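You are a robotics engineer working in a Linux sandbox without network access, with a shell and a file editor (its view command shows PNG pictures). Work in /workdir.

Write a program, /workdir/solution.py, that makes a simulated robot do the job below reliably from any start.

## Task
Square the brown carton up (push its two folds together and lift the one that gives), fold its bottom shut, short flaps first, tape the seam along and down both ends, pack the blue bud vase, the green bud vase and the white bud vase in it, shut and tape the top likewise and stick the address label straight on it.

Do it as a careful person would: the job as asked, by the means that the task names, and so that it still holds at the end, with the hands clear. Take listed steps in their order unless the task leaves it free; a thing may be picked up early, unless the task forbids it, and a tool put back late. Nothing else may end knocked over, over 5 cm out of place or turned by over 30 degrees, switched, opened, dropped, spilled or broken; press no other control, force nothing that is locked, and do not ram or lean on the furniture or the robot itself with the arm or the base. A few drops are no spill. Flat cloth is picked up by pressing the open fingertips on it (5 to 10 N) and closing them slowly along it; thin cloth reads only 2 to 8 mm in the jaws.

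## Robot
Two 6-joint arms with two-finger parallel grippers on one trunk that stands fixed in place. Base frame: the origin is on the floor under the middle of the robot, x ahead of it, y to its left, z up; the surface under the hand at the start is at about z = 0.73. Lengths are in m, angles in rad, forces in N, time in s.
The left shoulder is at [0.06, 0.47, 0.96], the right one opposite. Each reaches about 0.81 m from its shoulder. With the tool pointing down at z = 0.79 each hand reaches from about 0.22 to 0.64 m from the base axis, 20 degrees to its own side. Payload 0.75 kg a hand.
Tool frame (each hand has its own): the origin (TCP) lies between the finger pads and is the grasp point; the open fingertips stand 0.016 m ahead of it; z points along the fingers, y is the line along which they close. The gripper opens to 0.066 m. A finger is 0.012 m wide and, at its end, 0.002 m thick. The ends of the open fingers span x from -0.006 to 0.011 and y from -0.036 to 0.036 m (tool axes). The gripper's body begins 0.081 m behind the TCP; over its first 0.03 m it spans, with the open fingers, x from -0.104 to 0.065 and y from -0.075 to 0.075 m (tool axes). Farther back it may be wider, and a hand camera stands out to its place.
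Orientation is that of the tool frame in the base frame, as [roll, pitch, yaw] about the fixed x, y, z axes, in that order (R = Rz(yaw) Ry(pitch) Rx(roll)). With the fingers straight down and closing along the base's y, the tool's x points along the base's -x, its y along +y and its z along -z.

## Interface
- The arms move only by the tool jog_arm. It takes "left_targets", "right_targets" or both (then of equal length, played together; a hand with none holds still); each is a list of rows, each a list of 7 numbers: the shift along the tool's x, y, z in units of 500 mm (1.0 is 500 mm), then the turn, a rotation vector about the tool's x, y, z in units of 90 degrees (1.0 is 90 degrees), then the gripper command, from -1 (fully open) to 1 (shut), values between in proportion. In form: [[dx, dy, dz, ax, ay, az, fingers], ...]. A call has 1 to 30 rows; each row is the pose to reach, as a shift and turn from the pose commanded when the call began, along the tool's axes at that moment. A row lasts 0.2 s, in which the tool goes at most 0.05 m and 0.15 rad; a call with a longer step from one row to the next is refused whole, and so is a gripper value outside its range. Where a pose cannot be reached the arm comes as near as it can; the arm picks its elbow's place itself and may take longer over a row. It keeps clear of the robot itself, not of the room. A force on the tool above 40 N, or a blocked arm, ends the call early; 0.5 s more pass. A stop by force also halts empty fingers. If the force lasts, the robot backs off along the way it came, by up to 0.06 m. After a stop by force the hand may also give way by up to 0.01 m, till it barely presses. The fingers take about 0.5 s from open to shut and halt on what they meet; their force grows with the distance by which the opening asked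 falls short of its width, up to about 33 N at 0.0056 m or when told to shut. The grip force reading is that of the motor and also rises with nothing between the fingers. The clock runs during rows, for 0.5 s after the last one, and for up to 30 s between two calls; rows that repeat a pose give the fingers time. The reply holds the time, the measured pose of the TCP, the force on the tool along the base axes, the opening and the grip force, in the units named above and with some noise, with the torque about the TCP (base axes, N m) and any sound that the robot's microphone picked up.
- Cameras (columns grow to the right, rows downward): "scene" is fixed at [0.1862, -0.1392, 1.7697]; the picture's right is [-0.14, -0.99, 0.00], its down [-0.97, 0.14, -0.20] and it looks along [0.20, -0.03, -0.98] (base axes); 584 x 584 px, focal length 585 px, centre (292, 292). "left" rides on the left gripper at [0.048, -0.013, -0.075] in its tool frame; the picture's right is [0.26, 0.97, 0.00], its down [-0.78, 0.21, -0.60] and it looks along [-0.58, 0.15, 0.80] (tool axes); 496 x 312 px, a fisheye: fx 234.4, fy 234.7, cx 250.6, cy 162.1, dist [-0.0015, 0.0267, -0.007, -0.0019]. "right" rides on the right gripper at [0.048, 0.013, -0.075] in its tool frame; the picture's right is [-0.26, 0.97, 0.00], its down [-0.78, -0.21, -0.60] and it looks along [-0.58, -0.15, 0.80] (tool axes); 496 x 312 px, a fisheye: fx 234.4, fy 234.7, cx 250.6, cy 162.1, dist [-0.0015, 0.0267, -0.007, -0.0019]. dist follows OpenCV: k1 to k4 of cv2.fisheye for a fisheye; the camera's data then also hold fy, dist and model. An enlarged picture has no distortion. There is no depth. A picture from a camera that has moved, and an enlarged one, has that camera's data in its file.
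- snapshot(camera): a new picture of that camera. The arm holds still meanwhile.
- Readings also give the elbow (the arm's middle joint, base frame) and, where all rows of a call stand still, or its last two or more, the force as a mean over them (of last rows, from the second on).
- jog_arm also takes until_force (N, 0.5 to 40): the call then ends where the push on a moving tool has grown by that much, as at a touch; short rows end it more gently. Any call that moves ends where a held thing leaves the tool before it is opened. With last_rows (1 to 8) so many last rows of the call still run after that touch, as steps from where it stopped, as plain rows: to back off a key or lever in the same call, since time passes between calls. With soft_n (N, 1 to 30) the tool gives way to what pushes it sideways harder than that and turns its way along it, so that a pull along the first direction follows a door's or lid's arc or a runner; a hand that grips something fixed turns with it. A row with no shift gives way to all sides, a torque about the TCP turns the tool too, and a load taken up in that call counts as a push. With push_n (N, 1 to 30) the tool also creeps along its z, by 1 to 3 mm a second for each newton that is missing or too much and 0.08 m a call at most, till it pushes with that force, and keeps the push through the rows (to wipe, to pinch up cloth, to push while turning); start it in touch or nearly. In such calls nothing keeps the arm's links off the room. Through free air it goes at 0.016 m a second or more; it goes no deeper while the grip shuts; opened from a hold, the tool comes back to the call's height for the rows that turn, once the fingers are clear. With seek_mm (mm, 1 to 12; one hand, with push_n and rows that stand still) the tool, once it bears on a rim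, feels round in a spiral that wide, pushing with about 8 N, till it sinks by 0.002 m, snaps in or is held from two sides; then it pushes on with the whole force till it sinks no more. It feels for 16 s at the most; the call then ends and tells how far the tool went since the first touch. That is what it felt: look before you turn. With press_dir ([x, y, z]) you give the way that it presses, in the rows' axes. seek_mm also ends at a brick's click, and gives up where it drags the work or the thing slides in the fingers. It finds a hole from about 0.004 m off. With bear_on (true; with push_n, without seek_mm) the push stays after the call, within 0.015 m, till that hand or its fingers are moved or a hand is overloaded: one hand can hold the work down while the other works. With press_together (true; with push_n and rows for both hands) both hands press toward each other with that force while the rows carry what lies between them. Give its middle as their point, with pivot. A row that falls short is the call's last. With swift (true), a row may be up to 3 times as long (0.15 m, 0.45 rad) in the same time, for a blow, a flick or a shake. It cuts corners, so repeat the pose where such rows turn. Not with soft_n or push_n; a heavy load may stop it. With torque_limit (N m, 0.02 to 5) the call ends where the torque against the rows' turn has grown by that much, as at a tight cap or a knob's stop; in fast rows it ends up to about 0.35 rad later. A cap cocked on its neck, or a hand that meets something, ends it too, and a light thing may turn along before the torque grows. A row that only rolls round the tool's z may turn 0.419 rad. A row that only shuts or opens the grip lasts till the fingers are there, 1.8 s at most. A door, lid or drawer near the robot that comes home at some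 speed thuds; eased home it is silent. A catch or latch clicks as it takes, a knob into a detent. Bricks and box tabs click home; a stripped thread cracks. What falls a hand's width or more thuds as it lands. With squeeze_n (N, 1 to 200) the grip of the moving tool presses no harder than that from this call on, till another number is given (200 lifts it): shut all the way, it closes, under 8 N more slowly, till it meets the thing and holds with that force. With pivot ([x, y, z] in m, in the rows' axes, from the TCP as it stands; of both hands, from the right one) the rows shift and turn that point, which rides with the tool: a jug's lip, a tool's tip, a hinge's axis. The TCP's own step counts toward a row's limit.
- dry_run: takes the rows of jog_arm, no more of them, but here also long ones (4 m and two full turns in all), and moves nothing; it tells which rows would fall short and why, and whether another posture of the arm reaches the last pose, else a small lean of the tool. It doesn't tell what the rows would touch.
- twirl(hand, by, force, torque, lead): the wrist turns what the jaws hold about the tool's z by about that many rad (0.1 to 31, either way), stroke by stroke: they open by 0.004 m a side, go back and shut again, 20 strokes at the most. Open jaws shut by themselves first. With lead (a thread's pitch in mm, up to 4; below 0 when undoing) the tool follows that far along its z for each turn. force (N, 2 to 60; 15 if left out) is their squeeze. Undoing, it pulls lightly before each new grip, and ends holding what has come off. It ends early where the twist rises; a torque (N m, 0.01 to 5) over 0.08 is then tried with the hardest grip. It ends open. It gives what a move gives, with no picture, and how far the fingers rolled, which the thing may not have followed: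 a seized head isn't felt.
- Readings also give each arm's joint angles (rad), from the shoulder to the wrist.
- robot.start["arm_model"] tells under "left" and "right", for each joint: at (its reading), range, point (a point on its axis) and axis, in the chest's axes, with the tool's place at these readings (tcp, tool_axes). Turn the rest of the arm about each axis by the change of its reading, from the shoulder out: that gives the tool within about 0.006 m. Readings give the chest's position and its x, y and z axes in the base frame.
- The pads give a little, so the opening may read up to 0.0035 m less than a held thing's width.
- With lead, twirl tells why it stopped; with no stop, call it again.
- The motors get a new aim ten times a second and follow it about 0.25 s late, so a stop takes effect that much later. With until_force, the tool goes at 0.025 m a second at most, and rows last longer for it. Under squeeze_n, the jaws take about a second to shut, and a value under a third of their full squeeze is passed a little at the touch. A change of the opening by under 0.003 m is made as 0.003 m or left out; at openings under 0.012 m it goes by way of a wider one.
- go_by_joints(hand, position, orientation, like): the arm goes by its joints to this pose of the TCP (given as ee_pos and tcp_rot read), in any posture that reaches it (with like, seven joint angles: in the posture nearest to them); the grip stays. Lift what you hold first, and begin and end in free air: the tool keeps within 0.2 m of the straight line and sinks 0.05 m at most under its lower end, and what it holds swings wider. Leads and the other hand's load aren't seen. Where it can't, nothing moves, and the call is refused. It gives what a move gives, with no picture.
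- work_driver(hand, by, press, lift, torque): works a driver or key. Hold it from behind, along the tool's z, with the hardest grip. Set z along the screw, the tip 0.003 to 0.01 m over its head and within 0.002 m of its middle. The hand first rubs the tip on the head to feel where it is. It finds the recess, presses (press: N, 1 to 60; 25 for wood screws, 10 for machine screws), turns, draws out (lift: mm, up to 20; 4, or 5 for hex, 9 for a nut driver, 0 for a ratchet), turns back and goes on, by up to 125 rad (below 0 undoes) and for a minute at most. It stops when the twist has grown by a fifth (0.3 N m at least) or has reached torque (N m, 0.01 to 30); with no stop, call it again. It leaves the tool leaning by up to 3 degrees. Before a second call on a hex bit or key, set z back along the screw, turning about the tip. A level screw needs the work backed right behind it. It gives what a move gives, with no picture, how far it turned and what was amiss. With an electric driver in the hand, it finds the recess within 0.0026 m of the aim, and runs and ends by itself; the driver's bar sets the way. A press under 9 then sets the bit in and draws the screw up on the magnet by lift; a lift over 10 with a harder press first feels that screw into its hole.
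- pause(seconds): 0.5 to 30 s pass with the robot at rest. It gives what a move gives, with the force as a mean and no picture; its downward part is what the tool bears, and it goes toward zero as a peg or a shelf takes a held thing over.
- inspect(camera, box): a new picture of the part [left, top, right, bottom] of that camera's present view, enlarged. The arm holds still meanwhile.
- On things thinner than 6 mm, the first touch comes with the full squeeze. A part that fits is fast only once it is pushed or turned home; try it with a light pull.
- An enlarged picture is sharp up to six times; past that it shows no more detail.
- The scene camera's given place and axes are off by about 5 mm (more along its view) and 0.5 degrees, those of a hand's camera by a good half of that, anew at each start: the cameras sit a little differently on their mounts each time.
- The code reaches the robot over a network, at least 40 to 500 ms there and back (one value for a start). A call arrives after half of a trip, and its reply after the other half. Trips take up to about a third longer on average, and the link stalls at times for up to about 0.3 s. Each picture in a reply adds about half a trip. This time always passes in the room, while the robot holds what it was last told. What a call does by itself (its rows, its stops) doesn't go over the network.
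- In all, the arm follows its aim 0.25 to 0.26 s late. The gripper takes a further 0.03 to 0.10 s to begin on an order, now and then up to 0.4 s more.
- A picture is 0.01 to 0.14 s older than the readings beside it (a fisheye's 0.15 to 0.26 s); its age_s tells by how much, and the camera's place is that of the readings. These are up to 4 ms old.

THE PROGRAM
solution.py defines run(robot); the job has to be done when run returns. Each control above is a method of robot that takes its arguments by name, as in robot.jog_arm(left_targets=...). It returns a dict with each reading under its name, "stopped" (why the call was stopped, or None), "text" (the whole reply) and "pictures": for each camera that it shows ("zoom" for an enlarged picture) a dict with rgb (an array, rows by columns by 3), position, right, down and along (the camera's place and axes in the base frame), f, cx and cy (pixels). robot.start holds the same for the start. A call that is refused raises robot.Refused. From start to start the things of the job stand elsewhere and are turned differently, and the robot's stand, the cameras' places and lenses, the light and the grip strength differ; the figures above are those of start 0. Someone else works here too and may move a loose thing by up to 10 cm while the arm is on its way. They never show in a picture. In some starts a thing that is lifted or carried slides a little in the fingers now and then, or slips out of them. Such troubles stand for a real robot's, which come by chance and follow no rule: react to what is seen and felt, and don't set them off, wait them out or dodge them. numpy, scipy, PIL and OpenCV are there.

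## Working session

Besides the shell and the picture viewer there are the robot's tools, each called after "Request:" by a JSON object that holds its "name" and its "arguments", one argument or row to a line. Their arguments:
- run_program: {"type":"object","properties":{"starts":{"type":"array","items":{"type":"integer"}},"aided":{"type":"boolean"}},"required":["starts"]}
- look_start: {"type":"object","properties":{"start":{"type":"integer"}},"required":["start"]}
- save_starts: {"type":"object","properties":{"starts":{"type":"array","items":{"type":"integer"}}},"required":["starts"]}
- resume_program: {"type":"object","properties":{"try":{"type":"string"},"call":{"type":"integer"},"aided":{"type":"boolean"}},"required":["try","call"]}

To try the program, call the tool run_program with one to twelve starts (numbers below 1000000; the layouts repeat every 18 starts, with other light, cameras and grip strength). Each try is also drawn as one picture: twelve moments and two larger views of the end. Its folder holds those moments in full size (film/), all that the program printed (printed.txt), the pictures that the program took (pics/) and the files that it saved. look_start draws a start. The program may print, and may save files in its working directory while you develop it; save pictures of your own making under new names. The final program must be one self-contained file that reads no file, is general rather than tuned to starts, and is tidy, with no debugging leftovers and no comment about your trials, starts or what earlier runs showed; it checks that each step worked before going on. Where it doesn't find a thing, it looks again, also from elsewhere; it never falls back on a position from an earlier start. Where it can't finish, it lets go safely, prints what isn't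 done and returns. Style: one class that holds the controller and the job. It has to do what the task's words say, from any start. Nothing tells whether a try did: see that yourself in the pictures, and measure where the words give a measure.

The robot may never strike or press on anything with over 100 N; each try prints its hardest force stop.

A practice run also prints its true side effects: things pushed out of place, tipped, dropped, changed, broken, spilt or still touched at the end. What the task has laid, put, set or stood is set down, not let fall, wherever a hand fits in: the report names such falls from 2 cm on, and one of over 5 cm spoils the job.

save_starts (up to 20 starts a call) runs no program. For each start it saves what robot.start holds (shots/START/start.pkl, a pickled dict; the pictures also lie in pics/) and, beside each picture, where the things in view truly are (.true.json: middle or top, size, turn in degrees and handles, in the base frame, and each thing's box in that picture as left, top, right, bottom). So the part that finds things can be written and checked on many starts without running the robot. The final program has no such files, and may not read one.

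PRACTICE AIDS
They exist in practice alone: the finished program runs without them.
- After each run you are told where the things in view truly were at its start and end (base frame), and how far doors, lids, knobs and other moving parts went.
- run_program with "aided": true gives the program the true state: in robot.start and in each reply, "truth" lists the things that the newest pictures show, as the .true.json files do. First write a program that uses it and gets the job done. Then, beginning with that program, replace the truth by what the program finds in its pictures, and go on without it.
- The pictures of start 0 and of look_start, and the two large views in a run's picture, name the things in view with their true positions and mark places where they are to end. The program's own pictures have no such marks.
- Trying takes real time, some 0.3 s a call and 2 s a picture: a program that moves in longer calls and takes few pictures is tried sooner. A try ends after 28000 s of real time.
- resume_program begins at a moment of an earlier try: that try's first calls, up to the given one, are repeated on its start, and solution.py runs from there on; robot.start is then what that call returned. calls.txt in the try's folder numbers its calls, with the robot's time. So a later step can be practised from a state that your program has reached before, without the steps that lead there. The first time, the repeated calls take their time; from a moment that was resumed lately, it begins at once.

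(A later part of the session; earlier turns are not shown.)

```bash
cd /workdir/src; cat 9_job.py 3_vision.py mock.py
```

```text
    # ------------------------------------------------------------ the job

    def square(self):
        if 'squaring' in self.begun:
            self.measure_tube()
        self.begun.add('squaring')
        if abs(self.tube[3] - np.pi / 2) > 8 * DEG:
            self.make_room()
            self.make_room()
            self.drag_flat()
            self.open_carton()
            self.find_tube()
        if abs(self.tube[3] - np.pi / 2) > 8 * DEG:
            raise Trouble('the carton is not square')

    def stand(self):
        self.site = plan_work(self.obstacles(['carton']), self.edge)[0]
        self.note('site', self.site, np.array(list(work_margins(self.site, self.obstacles(['carton']), self.edge))))  # dev
        self.stand_carton(self.site)
        self.find_box()

    def place_box(self):
        self.find_box()
        self.shove()

    def spread(self, lean=-6):
        self.place_box()
        if max(self.box[4 + FRONT], self.box[4 + BACK]) > lean * DEG:
            self.spread_flaps()
            self.find_box()

    def shut_short(self):
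        self.spread(-1)
        self.fold_short_flaps()
        self.find_box()
        if min(self.box[4 + NEAR], self.box[4 + FAR]) < 76 * DEG:
            raise Trouble('a short flap stands too high')

    def shut_and_tape(self):
        self.place_box()
        self.fold_long_flaps()
        self.take_gun()
        self.tape_seam()
        self.put_gun()
        if not self.tape_is_on():
            raise Trouble('the tape does not cover the seam and both ends')

    def turn(self):
        self.find_box()
        self.lay_down()
        self.find_tube()
        self.stand_carton(self.site)
        self.find_box()

    def pack(self, colour):
        self.place_box()
        self.find_vases(COLOURS[COLOURS.index(colour):])
        self.park()
        self.pack_vase(colour)

    def stick_label(self):
        self.place_box()
        self.find_label()
        skew, pitch = self.label_hold()
        self.note('hold', skew, pitch)  # dev
        self.take_label(skew)
        self.lay_label(skew, pitch)
        self.park()

    def recover(self):
        """Takes the hands clear of the work and puts back what they hold."""
        for side in ('right', 'left'):
            now = self.goal(side)
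            back = shifted(now, -0.04 * now[:3, 2] * (now[2, 2] > -0.77 and not self.load[side].name))
            for rise in (0.09, 0.05, 0.02) if now[2, 3] < 0.97 else ():
                try:
                    self.glide(0.015, **{side: [back, raised(back, rise)]})
                    break
                except Trouble:
                    continue
        for side in SIDES:
            if self.load[side].name == 'gun':
                self.put_gun()
            elif self.load[side].name in COLOURS:
                self.set_vase_down(side, self.vases[self.load[side].name])
        self.park()

    def attempt(self, name, step):
        """Does a step, and again after trouble. Tells whether it got done."""
        for _ in range(3):
            try:
                step()
                return True
            except (Trouble, self.robot.Refused) as trouble:
                print(f'Trouble with {name}: {trouble}.')
                with suppress(Trouble, self.robot.Refused):
                    self.recover()
        return False

    def steps(self):
        def shutting(end):
            return [(f'folding the short {end} flaps', self.shut_short), (f'shutting and taping the {end}', self.shut_and_tape)]

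        return [('looking round', self.survey), ('squaring the carton', self.square), ('standing the carton', self.stand),
                ('spreading the bottom flaps', self.spread), *shutting('bottom'), ('turning the carton over', self.turn),
                ('spreading the top flaps', self.spread),
                *[(f'packing the {colour} vase', partial(self.pack, colour)) for colour in COLOURS],
                *shutting('top'), ('sticking the label on', self.stick_label)]

    def work(self, first=0):
        steps = self.steps()
        for k, (name, step) in list(enumerate(steps))[first:]:
            if not self.attempt(name, step):
                print('Not done: ' + ', '.join(name for name, _ in steps[k:]) + '.')
                return
        print('The carton is packed, taped and labelled.')

# ---------------------------------------------------------------- pictures

def project(view, points):
    d = points - view['position']
    x, y, z = d @ view['right'], d @ view['down'], d @ view['along']
    if view.get('model') == 'fisheye':
        r = np.hypot(x, y) + 1e-12
        angle = np.arctan2(r, z)
        scale = angle * np.polyval([*view['dist'][::-1], 1], np.minimum(angle, 1.3) ** 2) / r
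    else:
        scale = 1 / np.maximum(z, 1e-3)
    return np.stack([view['cx'] + view['f'] * x * scale, view['cy'] + view.get('fy', view['f']) * y * scale], axis=-1)


def moved(view, T):
    """The view with its camera carried along by the motion T."""
    axes = {name: T[:3, :3] @ view[name] for name in ('right', 'down', 'along')}
    return dict(view, position=apply(T, view['position']), **axes)


def sample(image, pixels):
    """Values of a one-channel image at these pixels; NaN outside it."""
    flat = np.asarray(pixels, np.float32).reshape(-1, 2) - 0.5
    padded = np.resize(flat, (len(flat) // 1000 + 1, 1000, 2))
    values = cv2.remap(image, padded, None, cv2.INTER_LINEAR, borderMode=cv2.BORDER_CONSTANT, borderValue=np.nan)
    return values.ravel()[:len(flat)].reshape(np.shape(pixels)[:-1])


def colours_at(view, points):
    pixels = project(view, points)
    return np.stack([sample(view['rgb'][..., k].astype(np.float32), pixels) for k in range(3)], axis=1) + 4


def table_colour(view):
    """The colour that the bare table has in a camera, scaled to a mean of one; None where it shows too little of it."""
    colours = colours_at(view, grid(np.linspace(0.3, 0.6, 30), np.linspace(-0.7, 0.15, 70), [TABLE]))
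    colours = colours[np.isfinite(colours[:, 0]) & (colours.max(axis=1) < 255) & (colours.min(axis=1) > 60)]
    if len(colours) < 100:
        return None
    colours = colours[colours[:, 2] > 0.85 * np.percentile(colours[:, 2], 95)]
    return np.median(colours / colours.mean(axis=1, keepdims=True), axis=0)


def tint_maps(rgb, white):
    """For each colour of the job, how much of it each pixel has, from 0 to 1; NaN on the dark grey robot."""
    image = (cv2.GaussianBlur(rgb.astype(np.float32), (0, 0), 0.7) + 4) / white.astype(np.float32)
    r, g, b = np.log(image).transpose(2, 0, 1)
    light = image.mean(axis=2) / np.percentile(image.mean(axis=2), 92)
    grey = (light < 0.45) & (r - b < 0.13) & (np.abs(g - r) < 0.25) & (b - g < 0.35)
    robot = cv2.dilate(cv2.morphologyEx(grey.astype(np.uint8), cv2.MORPH_OPEN, np.ones((3, 3))), np.ones((5, 5))) > 0
    maps = {'brown': (r - b) / 0.34, 'wood': (r - b) / 0.17, 'red': (r - g - 0.45) / 0.45, 'tape': (r - b - 0.5) / 0.35,
            'blue': (b - r - 0.15) / 0.5, 'green': np.minimum(g - r - 0.08, g - b + 0.15) / 0.25}
    maps = {name: np.where(robot & (name in ('brown', 'wood')), np.nan, np.clip(value, 0, 1)).astype(np.float32)
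            for name, value in maps.items()}
    maps['wood'] -= np.clip((r - b - 0.24) / 0.08, 0, 1)
    plain = np.clip(1 - (np.abs(r - b + 0.1) - 0.12) / 0.22, 0, 1) * np.clip((0.25 - g + r) / 0.15, 0, 1)
    maps['white'] = (plain * np.clip((light - 0.25) / 0.2, 0, 1)).astype(np.float32)
    maps['navy'] = (np.clip((b - r - 0.1) / 0.12, 0, 1) * np.clip((0.6 - light) / 0.2, 0, 1)).astype(np.float32)
    maps['paper'] = (plain * np.clip((light - 0.15) / 0.7, 0, 1)).astype(np.float32)
    return maps


def rim(view, solid):
    """Indices of a convex solid's corners along its outline in a view."""
    rays = solid - view['position']
    axis = unit(rays.mean(axis=0))
    across = unit(np.cross(axis, view['down']))
    plane = rays @ np.array([across, np.cross(axis, across)]).T / np.maximum(rays @ axis, 1e-3)[:, None]
    return cv2.convexHull((1000 * plane).astype(np.float32), returnPoints=False).ravel()


def outline(view, solids, spacing):
    """Spots on the joint outline of solids: weights on their corners, pixels and outward normals."""
    corners, first = np.vstack(solids), 0
    cover = np.zeros((2 * view['rgb'].shape[0], 2 * view['rgb'].shape[1]), np.uint8)
    weights, pixels, normals = [], [], []
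    for solid in solids:
        ring = rim(view, solid) + first
        ends, first = np.roll(ring, -1), first + len(solid)
        lengths = norm(corners[ends] - corners[ring])
        counts = np.ceil(lengths / spacing).astype(int)
        edge = np.repeat(np.arange(len(ring)), counts)
        part = np.concatenate([(np.arange(n) + 0.5) / n for n in counts])
        spots = np.zeros((len(edge), len(corners)))
        spots[np.arange(len(edge)), ring[edge]], spots[np.arange(len(edge)), ends[edge]] = 1 - part, part
        at = project(view, spots @ corners)
        tangent = unit(project(view, spots @ corners + 0.01 * (corners[ends] - corners[ring])[edge]) - at)
        normal = tangent[:, ::-1] * [1, -1]
        normal *= np.sign(np.sum((at - at.mean(axis=0)) * normal))
        hull = cv2.convexHull(np.clip(2 * np.vstack([at, project(view, corners[ring])]), -4e3, 4e3).astype(np.int32))
        cv2.fillConvexPoly(cover, hull, 1)
        long = lengths[edge] > min(0.005, lengths.max() / 2)
        weights, pixels, normals = weights + [spots[long]], pixels + [at[long]], normals + [normal[long]]
    weights, pixels, normals = np.vstack(weights), np.vstack(pixels), np.vstack(normals)
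    cover = cover.astype(np.float32)
    bare = (sample(cover, 2 * (pixels + 1.5 * normals)) < 0.5) & (sample(cover, 2 * (pixels + 4 * normals)) < 0.5)
    return weights[bare], pixels[bare], normals[bare]


def find_edges(view, tint, solids, reach, spacing=0.008):
    """Where the tint really ends, within reach (m) of each outline spot; also the share of spots in view that found it."""
    weights, pixels, normals = outline(view, solids, spacing)
    span = np.clip(reach * view['f'] / norm(np.vstack(solids).mean(axis=0) - view['position']), 2, 40)
    steps = np.arange(-span, span + 0.1, 0.25)
    line = pixels[:, None] + steps[None, :, None] * normals[:, None]
    image, side = view['maps'][tint], 1.5 * normals[:, None]
    drop = sample(image, line - side) - sample(image, line + side)
    seen = np.isfinite(drop[:, len(steps) // 2])
    drop = np.nan_to_num(drop)
    best = (drop * (1 - 0.4 * np.abs(steps) / span)).argmax(axis=1)
    near = drop * (np.abs(steps - steps[best][:, None]) <= 2)
    peak = np.maximum(near - 0.6 * near.max(axis=1, keepdims=True), 0) + 1e-9
    found = pixels + (peak @ steps / peak.sum(axis=1))[:, None] * normals
    good = seen & (near.max(axis=1) > 0.3)
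    return {'weights': weights[good], 'pixels': found[good], 'normals': normals[good], 'seen': int(seen.sum())}


def edge_errors(view, corners, edges):
    """How far (mm) the outline lies from the edges found."""
    points = edges['weights'] @ corners
    pixels = np.sum((project(view, points) - edges['pixels']) * edges['normals'], axis=1)
    return pixels * norm(points - view['position']) * 1000 / view['f']


def softened(errors):
    """Errors, given in units of a tolerance, so that those far beyond it count for little in a fit."""
    return np.sign(errors) * np.sqrt(np.log1p(errors ** 2))


def refine(views, tint, shape, guess, spread, reaches=(0.012, 0.006, 0.003)):
    """Fits a shape's numbers to its outline in the views. Gives them, the share of the outline that fits and its spots."""
    guess, spread = np.asarray(guess, float), np.asarray(spread, float)
    p = guess
    for reach in reaches:
        edges = [find_edges(view, tint, shape(p), reach) for view in views]

        def errors(numbers):
            corners = np.vstack(shape(numbers))
            return np.concatenate([edge_errors(view, corners, found) for view, found in zip(views, edges)])

        def misfit(numbers):
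            return np.concatenate([250 * reach * softened(errors(numbers) / (250 * reach)), 3 * (numbers - guess) / spread])

        p = least_squares(misfit, p, x_scale=spread, max_nfev=12).x
    hits = int(np.sum(np.abs(errors(p)) < 2))
    return p, hits / max(1, sum(found['seen'] for found in edges)), hits


def seek(views, tint, shape, guess, reach, turns, cell=0.004):
    """Tries a shape at every place within reach of a guess (x, y, yaw, ...) and every turn; gives the best and its score."""
    guess = np.asarray(guess, float)
    corners = np.vstack(shape(guess))
    height, band = corners[:, 2].mean(), max(3, round(0.02 / cell)) | 1
    half = int((1.5 * norm(corners[:, :2] - guess[:2]).max() + 0.03) / cell)
    slack = int(reach / cell)
    axis = np.arange(-half - slack, half + slack + 1) * cell
    plane = np.stack(np.broadcast_arrays(guess[0] + axis, guess[1] + axis[:, None], height), axis=-1)
    images = [np.nan_to_num(2 * sample(view['maps'][tint], project(view, plane)) - 1) for view in views]
    best = (-np.inf, guess)
    for turn in turns:
        p = guess + turn * (np.arange(len(guess)) == 2)
        score, solids = 0, shape(p)
        for view, image in zip(views, images):
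            inside = np.zeros((2 * half + 1, 2 * half + 1), np.uint8)
            for solid in solids:
                rays = solid - view['position']
                hit = view['position'] + rays * ((height - view['position'][2]) / np.minimum(rays[:, 2:], -0.02))
                cv2.fillConvexPoly(inside, cv2.convexHull(np.round((hit[:, :2] - guess[:2]) / cell + half).astype(np.int32)), 1)
            kernel = np.ones((band, band))
            core, around = inside.astype(np.float32), (cv2.dilate(inside, kernel) - inside).astype(np.float32)
            core -= 0.7 * cv2.erode(inside, kernel)
            score = score + cv2.matchTemplate(image, core / core.sum() - around / max(around.sum(), 1), cv2.TM_CCORR) / 2
        _, top, _, spot = cv2.minMaxLoc(score / len(views))
        if top > best[0]:
            p[:2] += (np.array(spot) - slack) * cell
            best = (top, p)
    return best[1], best[0]


def seen_mean(values):
    """Each row's mean over the values that were in view; NaN where under a third were."""
    seen = np.isfinite(values).sum(axis=1)
    return np.where(3 * seen >= values.shape[1], np.nansum(values, axis=1) / np.maximum(seen, 1), np.nan)


def seek_vase(views, colour, centre, reach, height, cell=0.003):
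    """Tries a vase at every place within reach: glaze must show above and the brown sleeve round it. Gives its foot or None."""
    axis = np.arange(-reach, reach + cell / 2, cell)
    feet = grid(centre[0] + axis, centre[1] + axis, [0])
    feet[:, 2] = height(feet)
    glaze = np.vstack([RING[::4] * 0.017 + 0.036 * Z, RING[2::4] * 0.01 + 0.044 * Z])
    scores = []
    for view in views:
        facing = RING[RING @ unit((view['position'] - centre) * [1, 1, 0]) > -0.2]
        sleeve = np.vstack([facing * 0.026 + 0.022 * Z, facing[::2] * 0.0265 + 0.012 * Z])
        inner, outer, brown = (seen_mean(sample(view['maps'][tint], project(view, feet[:, None] + spots)))
                               for tint, spots in ((colour, glaze), (colour, sleeve), ('brown', sleeve)))
        scores.append((inner - outer) * (0.3 + 0.7 * brown))
    scores = np.nansum(scores, axis=0) / np.maximum(np.isfinite(scores).sum(axis=0), min(2, len(views)))
    x, y, z = feet[scores.argmax()]
    spot, share, _ = refine(views, colour, lambda p: vase_shape([*p, z], colour), [x, y], [0.01, 0.01], (0.005, 0.003))
    return np.array([*spot, z]) if scores.max() > 0.55 and share > 0.2 else None


def vase_below(view, foot):
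    """A vase that a hand looks into from close above, by its round edges: throat, lip and sleeve. Gives its foot or None."""
    edges = ((0.005, 0.0605), (0.0085, 0.07), (0.0115, 0.07), (0.0255, 0.03))
    rings = [np.vstack([RING * (radius + side) + height * Z for radius, height in edges]) for side in (-0.0008, 0.0008)]
    for cell in (0.001, 0.0002):
        feet = foot + cell * grid(range(-18, 19), range(-18, 19), [0])
        inner, outer = (np.log(colours_at(view, np.vstack(feet[:, None] + ring))) for ring in rings)
        scores = np.nan_to_num(np.minimum(norm(inner - outer), 0.4)).reshape(len(feet), -1).mean(axis=1)
        foot = feet[scores.argmax()]
    return foot if scores.max() > 0.25 else None


"""Kinematic mock: ideal physics and perception, checks of reach and clearance."""
import sys,pickle,time,traceback,collections,os
import numpy as np
import lib
from lib import *
np.set_printoptions(precision=3,suppress=True,linewidth=200)
L=pickle.load(open('/workdir/src/layouts.pkl','rb'))
PAT={'blue':(0.0475,0.043),'green':(-0.0485,0.0355),'white':(0.005,-0.043)}
def outline_pts(solids): 
    P=np.vstack(solids); return np.vstack([P]+[(P+np.roll(P,k,0))/2 for k in(1,2,4)])
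def layout(seed):
    r=np.random.default_rng(seed)
    if seed<18:
        l=L[seed]; return dict(flat=l['flat'].copy(),board=l['board'].copy(),label=l['label'].copy(),gun=l['gun'].copy(),vases={c:f.copy() for c,f in l['vases'].items()})
    while True:
        l=L[r.integers(18)]; sh=np.array([r.uniform(-.02,.02),r.uniform(-.025,.025),0])
        j=lambda p,a:p+sh+np.array([r.uniform(-.02,.02),r.uniform(-.02,.02),r.uniform(-a,a)*DEG])
        flat,board,label,gun=j(l['flat'],15),j(l['board'],180),j(l['label'],10),j(l['gun'],10)
        F=apply(level(*flat[:2],TABLE,flat[2]),FLAT_POINTS); B=apply(board_blocks(board)[0][0],grid(np.linspace(-.095,.095,7),np.linspace(-.085,.085,7),[0]))
        if spare(F,board_blocks(board)+feeder_blocks(label)+gun_blocks(gun))<0.015 or spare(B,feeder_blocks(label))<0.008: continue
        if not(0.32<board[0]<0.43 and -0.03<board[1]<0.2 and 0.36<flat[0]<0.51 and -128*DEG<flat[2]<-44*DEG and 0.47<label[0]<0.61 and -22*DEG<label[2]<33*DEG and -20*DEG<gun[2]<25*DEG and .5<gun[0]<.66 and -.74<gun[1]<-.43): continue
        return dict(flat=flat,board=board,label=label,gun=gun,vases={c:apply(level(*board[:2],BOARD_TOP,board[2]),[*p,0]) for c,p in PAT.items()})
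class Refused(Exception): pass
class Robot:
    Refused=Refused
    def __init__(s):
        s.start={'text':''}
        for side,p in(('left',[.345,.08,.981]),('right',[.409,-.291,.981])):
            s.start[side+'_joint angles']=np.insert(postures(side,pose(p,tool(0,90)))[0],2,0); s.start[side+'_opening']=WIDE
class Mock(Packer):
    def __init__(s,seed):
        super().__init__(Robot()); s.W=layout(seed); s.r=np.random.default_rng(seed+1000); s.worst={}; s.notes=[]; s.tag=''; s.troubles=[]; s.rows=0
        s.E=s.r.normal(size=30)*ERROR_SPREAD*0.8
    def jit(s,mm,deg): return np.r_[s.r.uniform(-mm,mm,2)/1000,s.r.uniform(-deg,deg)*DEG]
    def where(s): return '/'.join(f.name for f in traceback.extract_stack() if f.filename.endswith('lib.py') and f.name not in('work','attempt','glide','settle','play','swing','ferry','both','<lambda>'))[-60:]
    def low(s,key,v):
        if v<s.worst.get(key,(9,))[0]: s.worst[key]=(float(v),s.where())
    def check(s,ways,jog):
        n=max(map(len,ways.values())); Q={side:(np.array(ways[side]) if side in ways else np.tile(s.order[side].aim,(n,1))) for side in SIDES}
        T={side:Q[side]+s.offsets(side) for side in SIDES}
        s.low('arms',arm_gap(T['left'],T['right']).min())
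        for side in ways:
            q=Q[side]; s.low('limit',min((q-JOINT_LOW).min(),(JOINT_HIGH-q).min()))
            if jog and n>1: s.low('wrist',np.abs(q[:,4]).min()); s.low('elbow',q[:,2].min()-ELBOW_BEND)
            P=np.vstack([hand_points(side,s.grip[side]),s.load[side].points])
            s.low('body',room(side,q,BODY,hand_points(side,s.grip[side])).min()+0.016); s.low('easel',room(side,T[side],[EASEL],P).min())
            w=s.where()
            for name,blocks in s.blocks.items():
                if name in('robot','easel','unknown'): continue
                if name=='carton' and(jog and not w.endswith('travel')): continue
                if name=='gun' and('_gun' in w and side=='right'): continue
                if name=='feeder' and 'take_label' in w: continue
                if name=='board' and('make_room' in w or 'vase' in w): continue
                if name in COLOURS and name in s.tag and 'vase' in w: continue
                s.low('vase' if name in COLOURS else name,room(side,T[side],blocks,P).min())
    def play(s,orders,grips=(),**o):
        s.grip.update(grips); s.check({side:[x.aim for x in w] for side,w in orders.items()},True); s.rows+=len(next(iter(orders.values())))
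        for side,w in orders.items():
            s.order[side]=w[-1]; s.q[side]=w[-1].aim.copy(); s.opening[side]=max(s.grip[side],0.021 if s.load[side].name else 0.0)
        s.heard.append('rip')
    def send_by_joints(s,side,order):
        a=s.order[side].aim; s.check({side:np.linspace(a,order.aim,3+int(np.abs(order.aim-a).max()/0.08))},False)
        s.order[side]=order; s.q[side]=order.aim.copy(); return {'stopped':None}
    def wait(s,t): pass
    def learn(s,*a): pass
    def note(s,*a): s.notes.append(a)
    def rep(s,*a): pass
    def legs(s,v,*a): return v
    def snapshot(s,c): return {'camera':c}
    def zoom(s,*a): return {'camera':'scene'}
    def true(s,*v): return list(v)
    def find_flat(s,*a): return s.W['flat'].copy(),{'camera':'scene'}
    def lies_still(s): return True
    def measure_grasp(s): pass
    def note_tube(s,t):
        super().note_tube(t)
        if 'drag_flat' in s.where() and 'measure' not in s.where(): s.W['flat']=np.array(t[:3])+s.jit(5,2.5)
    def find_vases(s,colours):
        if s.where().endswith('make_room'):
            way=max([toward(s.board[2]+k*np.pi/2) for k in range(4)],key=lambda w:w[1])*(0.038-norm(s.board[:2]-s.board_home))
            s.W['board']=s.W['board']+way; s.W['vases']={c:f+way for c,f in s.W['vases'].items()}
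        super().find_vases(colours)
    def note_vase(s,c,f): super().note_vase(c,f); s.W['vases'][c]=f
    def fit_box(s,views,guess,*a):
        p=np.array(guess); p[:3]+=s.jit(4,1.5) if len(views)>1 else s.jit(1,.3); return p,0.9
    def attempt(s,name,step): s.tag=name; return super().attempt(name,step)
    def recover(s): s.troubles.append((s.tag,str(sys.exc_info()[1]),'/'.join(f.name for f in traceback.extract_tb(sys.exc_info()[2]))[-70:])); raise StopIteration
M=None
def seek_(views,tint,shape,guess,*a):
    return np.array({'wood':M.W['board'],'navy':M.W['label'],'paper':M.W['label'],'red':M.W['gun']}.get(tint,guess),float),0.9
def refine_(views,tint,shape,guess,*a):
    p=np.array(guess,float)
    if M.where().endswith('find_tube'): p[:3]+=M.jit(8,4)
    return p,0.9,100
lib.seek,lib.refine=seek_,refine_
lib.seek_vase=lambda v,c,*a:M.W['vases'][c].copy()
lib.vase_below=lambda v,f:f+M.jit(2,0)
lib.trace_flat=lambda *a:1
lib.calibrate=lambda si,pl,e:(M.E,pl)
lib.colours_at=lambda v,p:np.exp(M.r.normal(size=(len(p),3))*9)
lib.print=lambda *a:None
LIM=dict(arms=-0.03,limit=0.02,wrist=0.1,elbow=0.25,body=0.01,easel=0.005,vase=0.004,feeder=0.002,gun=0.002,board=-0.001,carton=-0.012)
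def one(seed):
    global M
    M=Mock(seed); t=time.time(); 
    try: M.work()
    except StopIteration: pass
    except Exception: M.troubles.append(traceback.format_exc()[-500:])
    return dict(seed=seed,t=time.time()-t,troubles=M.troubles,worst=M.worst,notes=M.notes,site=M.site,rows=M.rows)
if __name__=='__main__':
    from multiprocessing import Pool
    seeds=[x for a in sys.argv[1:] for x in(range(*map(int,a.split(':'))) if ':' in a else[int(a)])]; out=[]
    for r in Pool(2).imap(one,seeds):
        out.append(r); bad=['%s %.3f %s'%(k,v,w[-44:]) for k,(v,w) in r['worst'].items() if v<LIM[k]]
        if bad or r['troubles']: print(r['seed'],*r['troubles'],*bad,sep=' | ',flush=True)
    pickle.dump(out,open('/workdir/src/mock.pkl','wb'))
    print('n',len(out),'failed',sum(bool(r['troubles']) for r in out),'time %.0f'%np.mean([r['t'] for r in out]),{k:np.percentile([r['worst'][k][0] for r in out if k in r['worst']],[0,10,50]).round(3).tolist() for k in LIM})
```

```bash
cd /workdir/src; cat ed.py; cat dev.py | head -150; cat 4_calibration.py
```

```text
def sub(f,a,b,n=1):
    s=open(f).read(); assert s.count(a)>=1,(f,a); assert n!=1 or s.count(a)==1,('many',f,a); open(f,'w').write(s.replace(a,b))
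def between(f,start,end,new):
    s=open(f).read(); i=s.index(start); j=s.index(end,i+1) if end else len(s); open(f,'w').write(s[:i]+new+s[j:])


# ================================================================ development only
import pickle, time, traceback, builtins
LOG = open('log.txt', 'w', buffering=1)
def print(*a, loud=False):
    builtins.print(*a, file=LOG)
    if loud or globals().get('LOUD'): builtins.print(*a)
np.set_printoptions(precision=3, suppress=True, linewidth=200)


def true_box(things):
    A, B = [], []
    side = {'left': (-0.10175, 0, 0.0445), 'right': (0.10175, 0, 0.0445), 'front': (0, 0.06675, 0.048), 'back': (0, -0.06675, 0.048)}
    for t in things:
        w = t['name'].split()
        if w[:2] != ['brown', 'carton'] or w[-1] == 'inside': continue
        x, y, h = side['front' if len(w) == 2 else w[2]]
        if w[-1] == 'flap': A.append([x, y, h if w[3] == 'top' else -h]); B.append(t['pivot'])
        else: A.append([x, y, 0]); B.append(t['centre'])
    if len(A) < 3: return None
    A, B = np.array(A), np.array(B); R = Rotation.align_vectors(B - B.mean(0), A - A.mean(0))[0].as_matrix()
    return pose(B.mean(0) - R @ A.mean(0), R)


def true_gun(things, guess):
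    g = [t for t in things if t['name'] == 'red tape gun']
    if not g: return None
    g = g[0]
    def T(v): return pose(guess[:3, 3] + v[:3], Rotation.from_rotvec(v[3:]).as_matrix() @ guess[:3, :3])
    def f(v):
        G = T(v); x = G[:3, 0]
        r = [G[:3] @ [-0.1415, 0.051, 0, 1] - g['centre'], G[:3] @ [-0.2345, 0.0335, 0, 1] - g['handles'][0], [0.1 * (np.arccos(G[2, 2]) - g['tilt'] * DEG)], 0.002 * v[3:], [0.1 * (x[1] * np.cos(g['yaw'] * DEG) - x[0] * np.sin(g['yaw'] * DEG))]]
        r.append([0.5 * (np.abs(G[2, :3]) @ [0.307, 0.125, 0.058] - g['foot_top_z'][1] + g['foot_top_z'][0])])
        return np.concatenate(r)
    return T(min((least_squares(f, np.r_[0, 0, 0, guess[:3, 1] * a]) for a in (0.01, 0.3, -0.3)), key=lambda r: r.cost).x)


class Spy:
    """Passes calls on to the robot and keeps the last reply, the truth and the time."""
    def __init__(self, robot):
        self.inner, self.start, self.Refused = robot, robot.start, robot.Refused
        self.things, self.known, self.time, self.calls, self.last = [], {}, 0, 0, robot.start
    def __getattr__(self, name):
        def call(**k):
            try: r = getattr(self.inner, name)(**k)
            except self.Refused as e:
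                print('   refused', name, str(e)[:120]); raise
            self.calls += 1; self.time = r.get('time', self.time)
            if 'left_ee_pos' in r: self.last = r
            if r.get('truth'):
                self.things = r['truth']
                for t in r['truth']: self.known[t['name']] = t
            extra = [l[:150] for l in r['text'].split('\n') if l and ('reach' in l or not l.startswith(('left', 'right', 'time', 'chest', 'stops so far', 'heard: rip')))]
            if extra and name in ('jog_arm', 'go_by_joints'): print('   >>', self.calls, extra)
            return r
        return call


class Dev(Packer):
    def __init__(self, robot, state=None):
        self.shots = []; self.tag = ''; self.log = []
        super().__init__(Spy(robot))
        if state:
            d = pickle.load(open('/workdir/runs/' + state + '.pkl', 'rb')); self.robot.calls = d.pop('calls'); self.robot.known = d.pop('known')
            d['order'] = {s: Order(*o) for s, o in d['order'].items()}
            d['load'] = {s: Load(*o) for s, o in d['load'].items()}
            self.__dict__.update(d)
            if self.leads['left'][1, 1] > 0.011: self.leads = {side: np.zeros((2, 6)) for side in SIDES}
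            if 'STOOD' in globals(): self.__dict__.update(STOOD)
    def developed(self, picture, camera):
        v = super().developed(picture, camera)
        self.shots.append(dict({k: x for k, x in v.items() if k != 'maps'}, call=self.robot.calls, truth=self.robot.things, tag=self.tag, errors=self.errors.copy(), white=np.median(self.whites[camera], axis=0) if self.whites[camera] else np.ones(3), qs=dict(self.q)))
        return v
    def play(self, orders, *a, **k):
        super().play(orders, *a, **k); self.jot(orders, 'jog')
    def send_by_joints(self, side, order):
        r = super().send_by_joints(side, order); self.jot([side], 'joints'); return r
    def jot(self, sides, how):
        r = self.robot.last
        self.log += [(s, how, self.q[s].copy(), tuple(self.order[s]), np.r_[r[s + '_force'], r[s + '_wrist_torque']], self.tag, self.load[s].mass) for s in sides]
    def mark(self, name):
        self.wait(0.5)
        d = {k: v for k, v in self.__dict__.items() if k not in ('robot', 'shots', 'sightings', 'log') and not callable(v)}
        d['order'] = {s: tuple(o) for s, o in self.order.items()}; d['load'] = {s: tuple(o) for s, o in self.load.items()}; d['calls'] = self.robot.calls; d['known'] = self.robot.known
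        d['sightings'] = [({k: x for k, x in v.items() if k not in ('maps', 'rgb')}, k, e) for v, k, e in self.sightings]
        pickle.dump(d, open(name + '.pkl', 'wb')); print('MARK', name, 'call', self.robot.calls, 't', self.robot.time)
    def note(self, *what): print('  ', *what)
    def attempt(self, name, step):
        self.tag = name; self.count = getattr(self, 'count', -1) + 1; self.mark('m%d' % self.count); print('STEP', self.count, name)
        try: return super().attempt(name, step)
        finally:
            self.see('after'); self.vrep()
            if self.box is not None and 'label' in name: self.lab('label')
    def recover(self):
        print('TROUBLE', self.count, 'call', self.robot.calls, traceback.format_exc().strip().split('\n')[-1][-90:], loud=True); print(traceback.format_exc()[-900:]); self.rep(); self.see('trouble', half=0.4)
        print('  things', [(t['name'], t['centre'], t.get('tilt')) for t in self.robot.things if 'carton' not in t['name']])
        try: return super().recover()
        except Exception: print('IN RECOVER', traceback.format_exc()[-500:]); raise
    def save(self):
        pickle.dump(dict(shots=self.shots, errors=self.errors, known=self.robot.known, log=self.log), open('shots.pkl', 'wb'))
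    def flaps(self):
        return ' '.join(''.join(w[0] for w in t['name'].split()[2:]) + '=%.1f' % t['now'] for t in sorted(self.robot.things, key=lambda t: t['name']) if 'now' in t)
    def grasp_from_truth(self):
        G0 = self.at('right') @ inverse(self.grasp); G = true_gun(self.robot.things, G0); B = true_box(self.robot.things)
        if G is None or B is None: return print('   gun unseen')
        G = shifted(G, standing(self.box, self.upright)[:3, 3] - B[:3, 3]) if not hasattr(self, 'gauge') else shifted(G, self.gauge)
        D = inverse(G0) @ G
        print('    gun slip', np.round(rotation_vector(D[:3, :3]) / DEG, 1), np.round(D[:3, 3] * 1000), 'roller', apply(inverse(standing(self.box, self.upright)), G[:3, 3]) - LONG_H * Z, self.opening['right'], len(self.heard), self.heard[-1:])
        return G
    def lab(self, tag):
        self.zoom(standing(self.box, True)[:3, 3] + 0.05 * Z, 0.12); B = true_box(self.robot.things)
        for t in self.robot.things:
            if t['name'] == 'address label' and B is not None:
                B = B @ pose(0 * Z, spin(2, np.pi * (B[:3, 0] @ toward(self.box[2]) < 0)))
                print('   ', tag, np.round(1000 * (apply(inverse(B), t['centre']) - (LONG_H + CARD / 2) * Z), 1), 'yaw %.1f' % ((t['yaw'] - bearing(B[:3, 0]) / DEG) % 180 - 90), t['tilt'], t['foot_top_z'], 'box', B[:2, 3], round(bearing(B[:3, 0]) / DEG, 1))
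    def vrep(self):
        B = true_box(self.robot.things)
        if B is not None and self.box is not None:
            if B[2, 2] < 0: return
            B = B @ pose(0 * Z, spin(2, np.pi * (B[:3, 0] @ toward(self.box[2]) < 0)))
            print('    vases', *[(np.round(1000 * (apply(inverse(B), t['centre']) + (LONG_H - CARD / 2 - 0.035) * Z)).astype(int).tolist(), t['tilt']) for t in self.robot.things if t['name'] == 'bud vase'])
    def legs(self, views, frame, side):
        for view in views:
            v = self.true(view)[0]; d = np.arange(0.004, 0.06, 0.002); spots = grid([-SIGN[side] * (HALF_L + CARD)], [0], LONG_H - d)
            middle, *sides = (np.log(colours_at(v, apply(frame, spots + y * Y))) for y in (0.012, -0.04, 0.04))
            print('    leg', side, ''.join('#' if c > 0.1 else '.' for c in np.minimum(*(norm(middle - s) for s in sides))), '(4mm + 2mm each)')
            yield view
    def rep(self, tag=''):
        r = self.robot.last
        print(' ', tag, *[f"{s[0]} {tip_of(self.at(s))} e{np.round((self.at(s) - self.goal(s))[:3, 3] * 1000).astype(int)} F{np.round(r[s + '_force']).astype(int)}" for s in SIDES])
    def see(self, tag='', at=(0.39, -0.2, 0.82), half=0.22):
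        self.tag = tag; self.zoom(np.array(at), half); B = true_box(self.robot.things)
        print(f' [{self.robot.time:.0f}] {tag}:', self.flaps(), '' if B is None else f'box {B[:3, 3]} yaw {bearing(B[:3, 0]) / DEG:.1f} z {B[:3, 2].round(2)}')
        return B


def run(robot):
    job = Dev(robot, globals().get('STATE'))
    t0 = time.time()
    try: experiment(job)
    except Exception: print(traceback.format_exc()[-600:], loud=True)
    finally: job.save(); print('end', job.robot.time, 'calls', job.robot.calls, 'real %.0f' % (time.time() - t0), 'step', getattr(job, 'count', None), loud=True)

# ---------------------------------------------------------------- calibration

# What may be off: the scene camera's pose; for each arm its six joint readings and its camera's mount.
ERRORS = {'scene': slice(0, 6), 'left': slice(6, 18), 'right': slice(18, 30)}
ARM_SPREAD = [*np.array([1.6, 0.8, 0.8, 4, 2, 2.5]) * DEG] + [0.002] * 3 + [0.25 * DEG] * 3
ERROR_SPREAD = np.array([0.004, 0.004, 0.01] + [0.4 * DEG] * 3 + 2 * ARM_SPREAD)
MOUNT = {side: np.array([0.048, 0.013 * SIGN[side], -0.075]) for side in SIDES}
# With the tool pointing down, the joints' errors may lean a hand, but they shift its fingertips by millimetres only.
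DOWNWARD = {side: postures(side, pose([0.38, -0.22 * SIGN[side], 0.85], tool(0, 90)))[0] for side in SIDES}


def corrected(view, errors):
    """A view as it was given, with its camera put where it really was."""
    camera, own = view['camera'], errors[ERRORS[view['camera']]]
    if camera == 'scene':
        at = pose(view['position'])
        return moved(view, at @ twist(own) @ inverse(at))
    true, read = (forward(camera, q) @ pose(MOUNT[camera]) for q in (view['q'] + own[:6], view['q']))
    return moved(view, true @ twist(own[6:]) @ inverse(read))


def trace_flat(view, place):
    """The outline of the flat carton in a view whose camera may be several degrees off; None if it doesn't fit."""
    spot, _ = seek([view], 'brown', flat_shape, place, 0.09, np.arange(-12, 13, 3) * DEG, 0.005)
    frame = lying(*spot, FLAT_SKEW)

    def shape(p):
        return placed(frame @ twist(p), FLAT_CARTON)

    p, share, hits = refine([view], 'brown', shape, np.zeros(6), [0.03] * 3 + [0.1] * 3, (0.016, 0.01, 0.005, 0.003))
    return find_edges(view, 'brown', shape(p), 0.003) if share > 0.5 and hits > 25 else None


def calibrate(sightings, places, errors):
    """Fits the errors and the flat carton's places to sightings (view, number of the place, edges)."""
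    def misfit(numbers, tolerance):
        corners = [np.vstack(flat_shape(place)) for place in numbers[30:].reshape(-1, 3)]
        outlines = [edge_errors(corrected(view, numbers), corners[k], edges) / tolerance for view, k, edges in sightings]
        damped = [softened(e) * np.sqrt(80 / max(len(e), 25)) for e in outlines]
        shifts = [(forward(side, q + numbers[ERRORS[side]][:6]) - forward(side, q))[:3, 3] / 0.004 for side, q in DOWNWARD.items()]
        return np.concatenate(damped + shifts + [numbers[:30] / ERROR_SPREAD])

    scale = np.concatenate([ERROR_SPREAD, np.tile([0.01, 0.01, 0.03], len(places))])
    numbers = np.concatenate([errors, np.ravel(places)])
    for tolerance in (10, 3, 1):
        numbers = least_squares(misfit, numbers, x_scale=scale, max_nfev=20, args=(tolerance,)).x
    return numbers[:30], list(numbers[30:].reshape(-1, 3))
```

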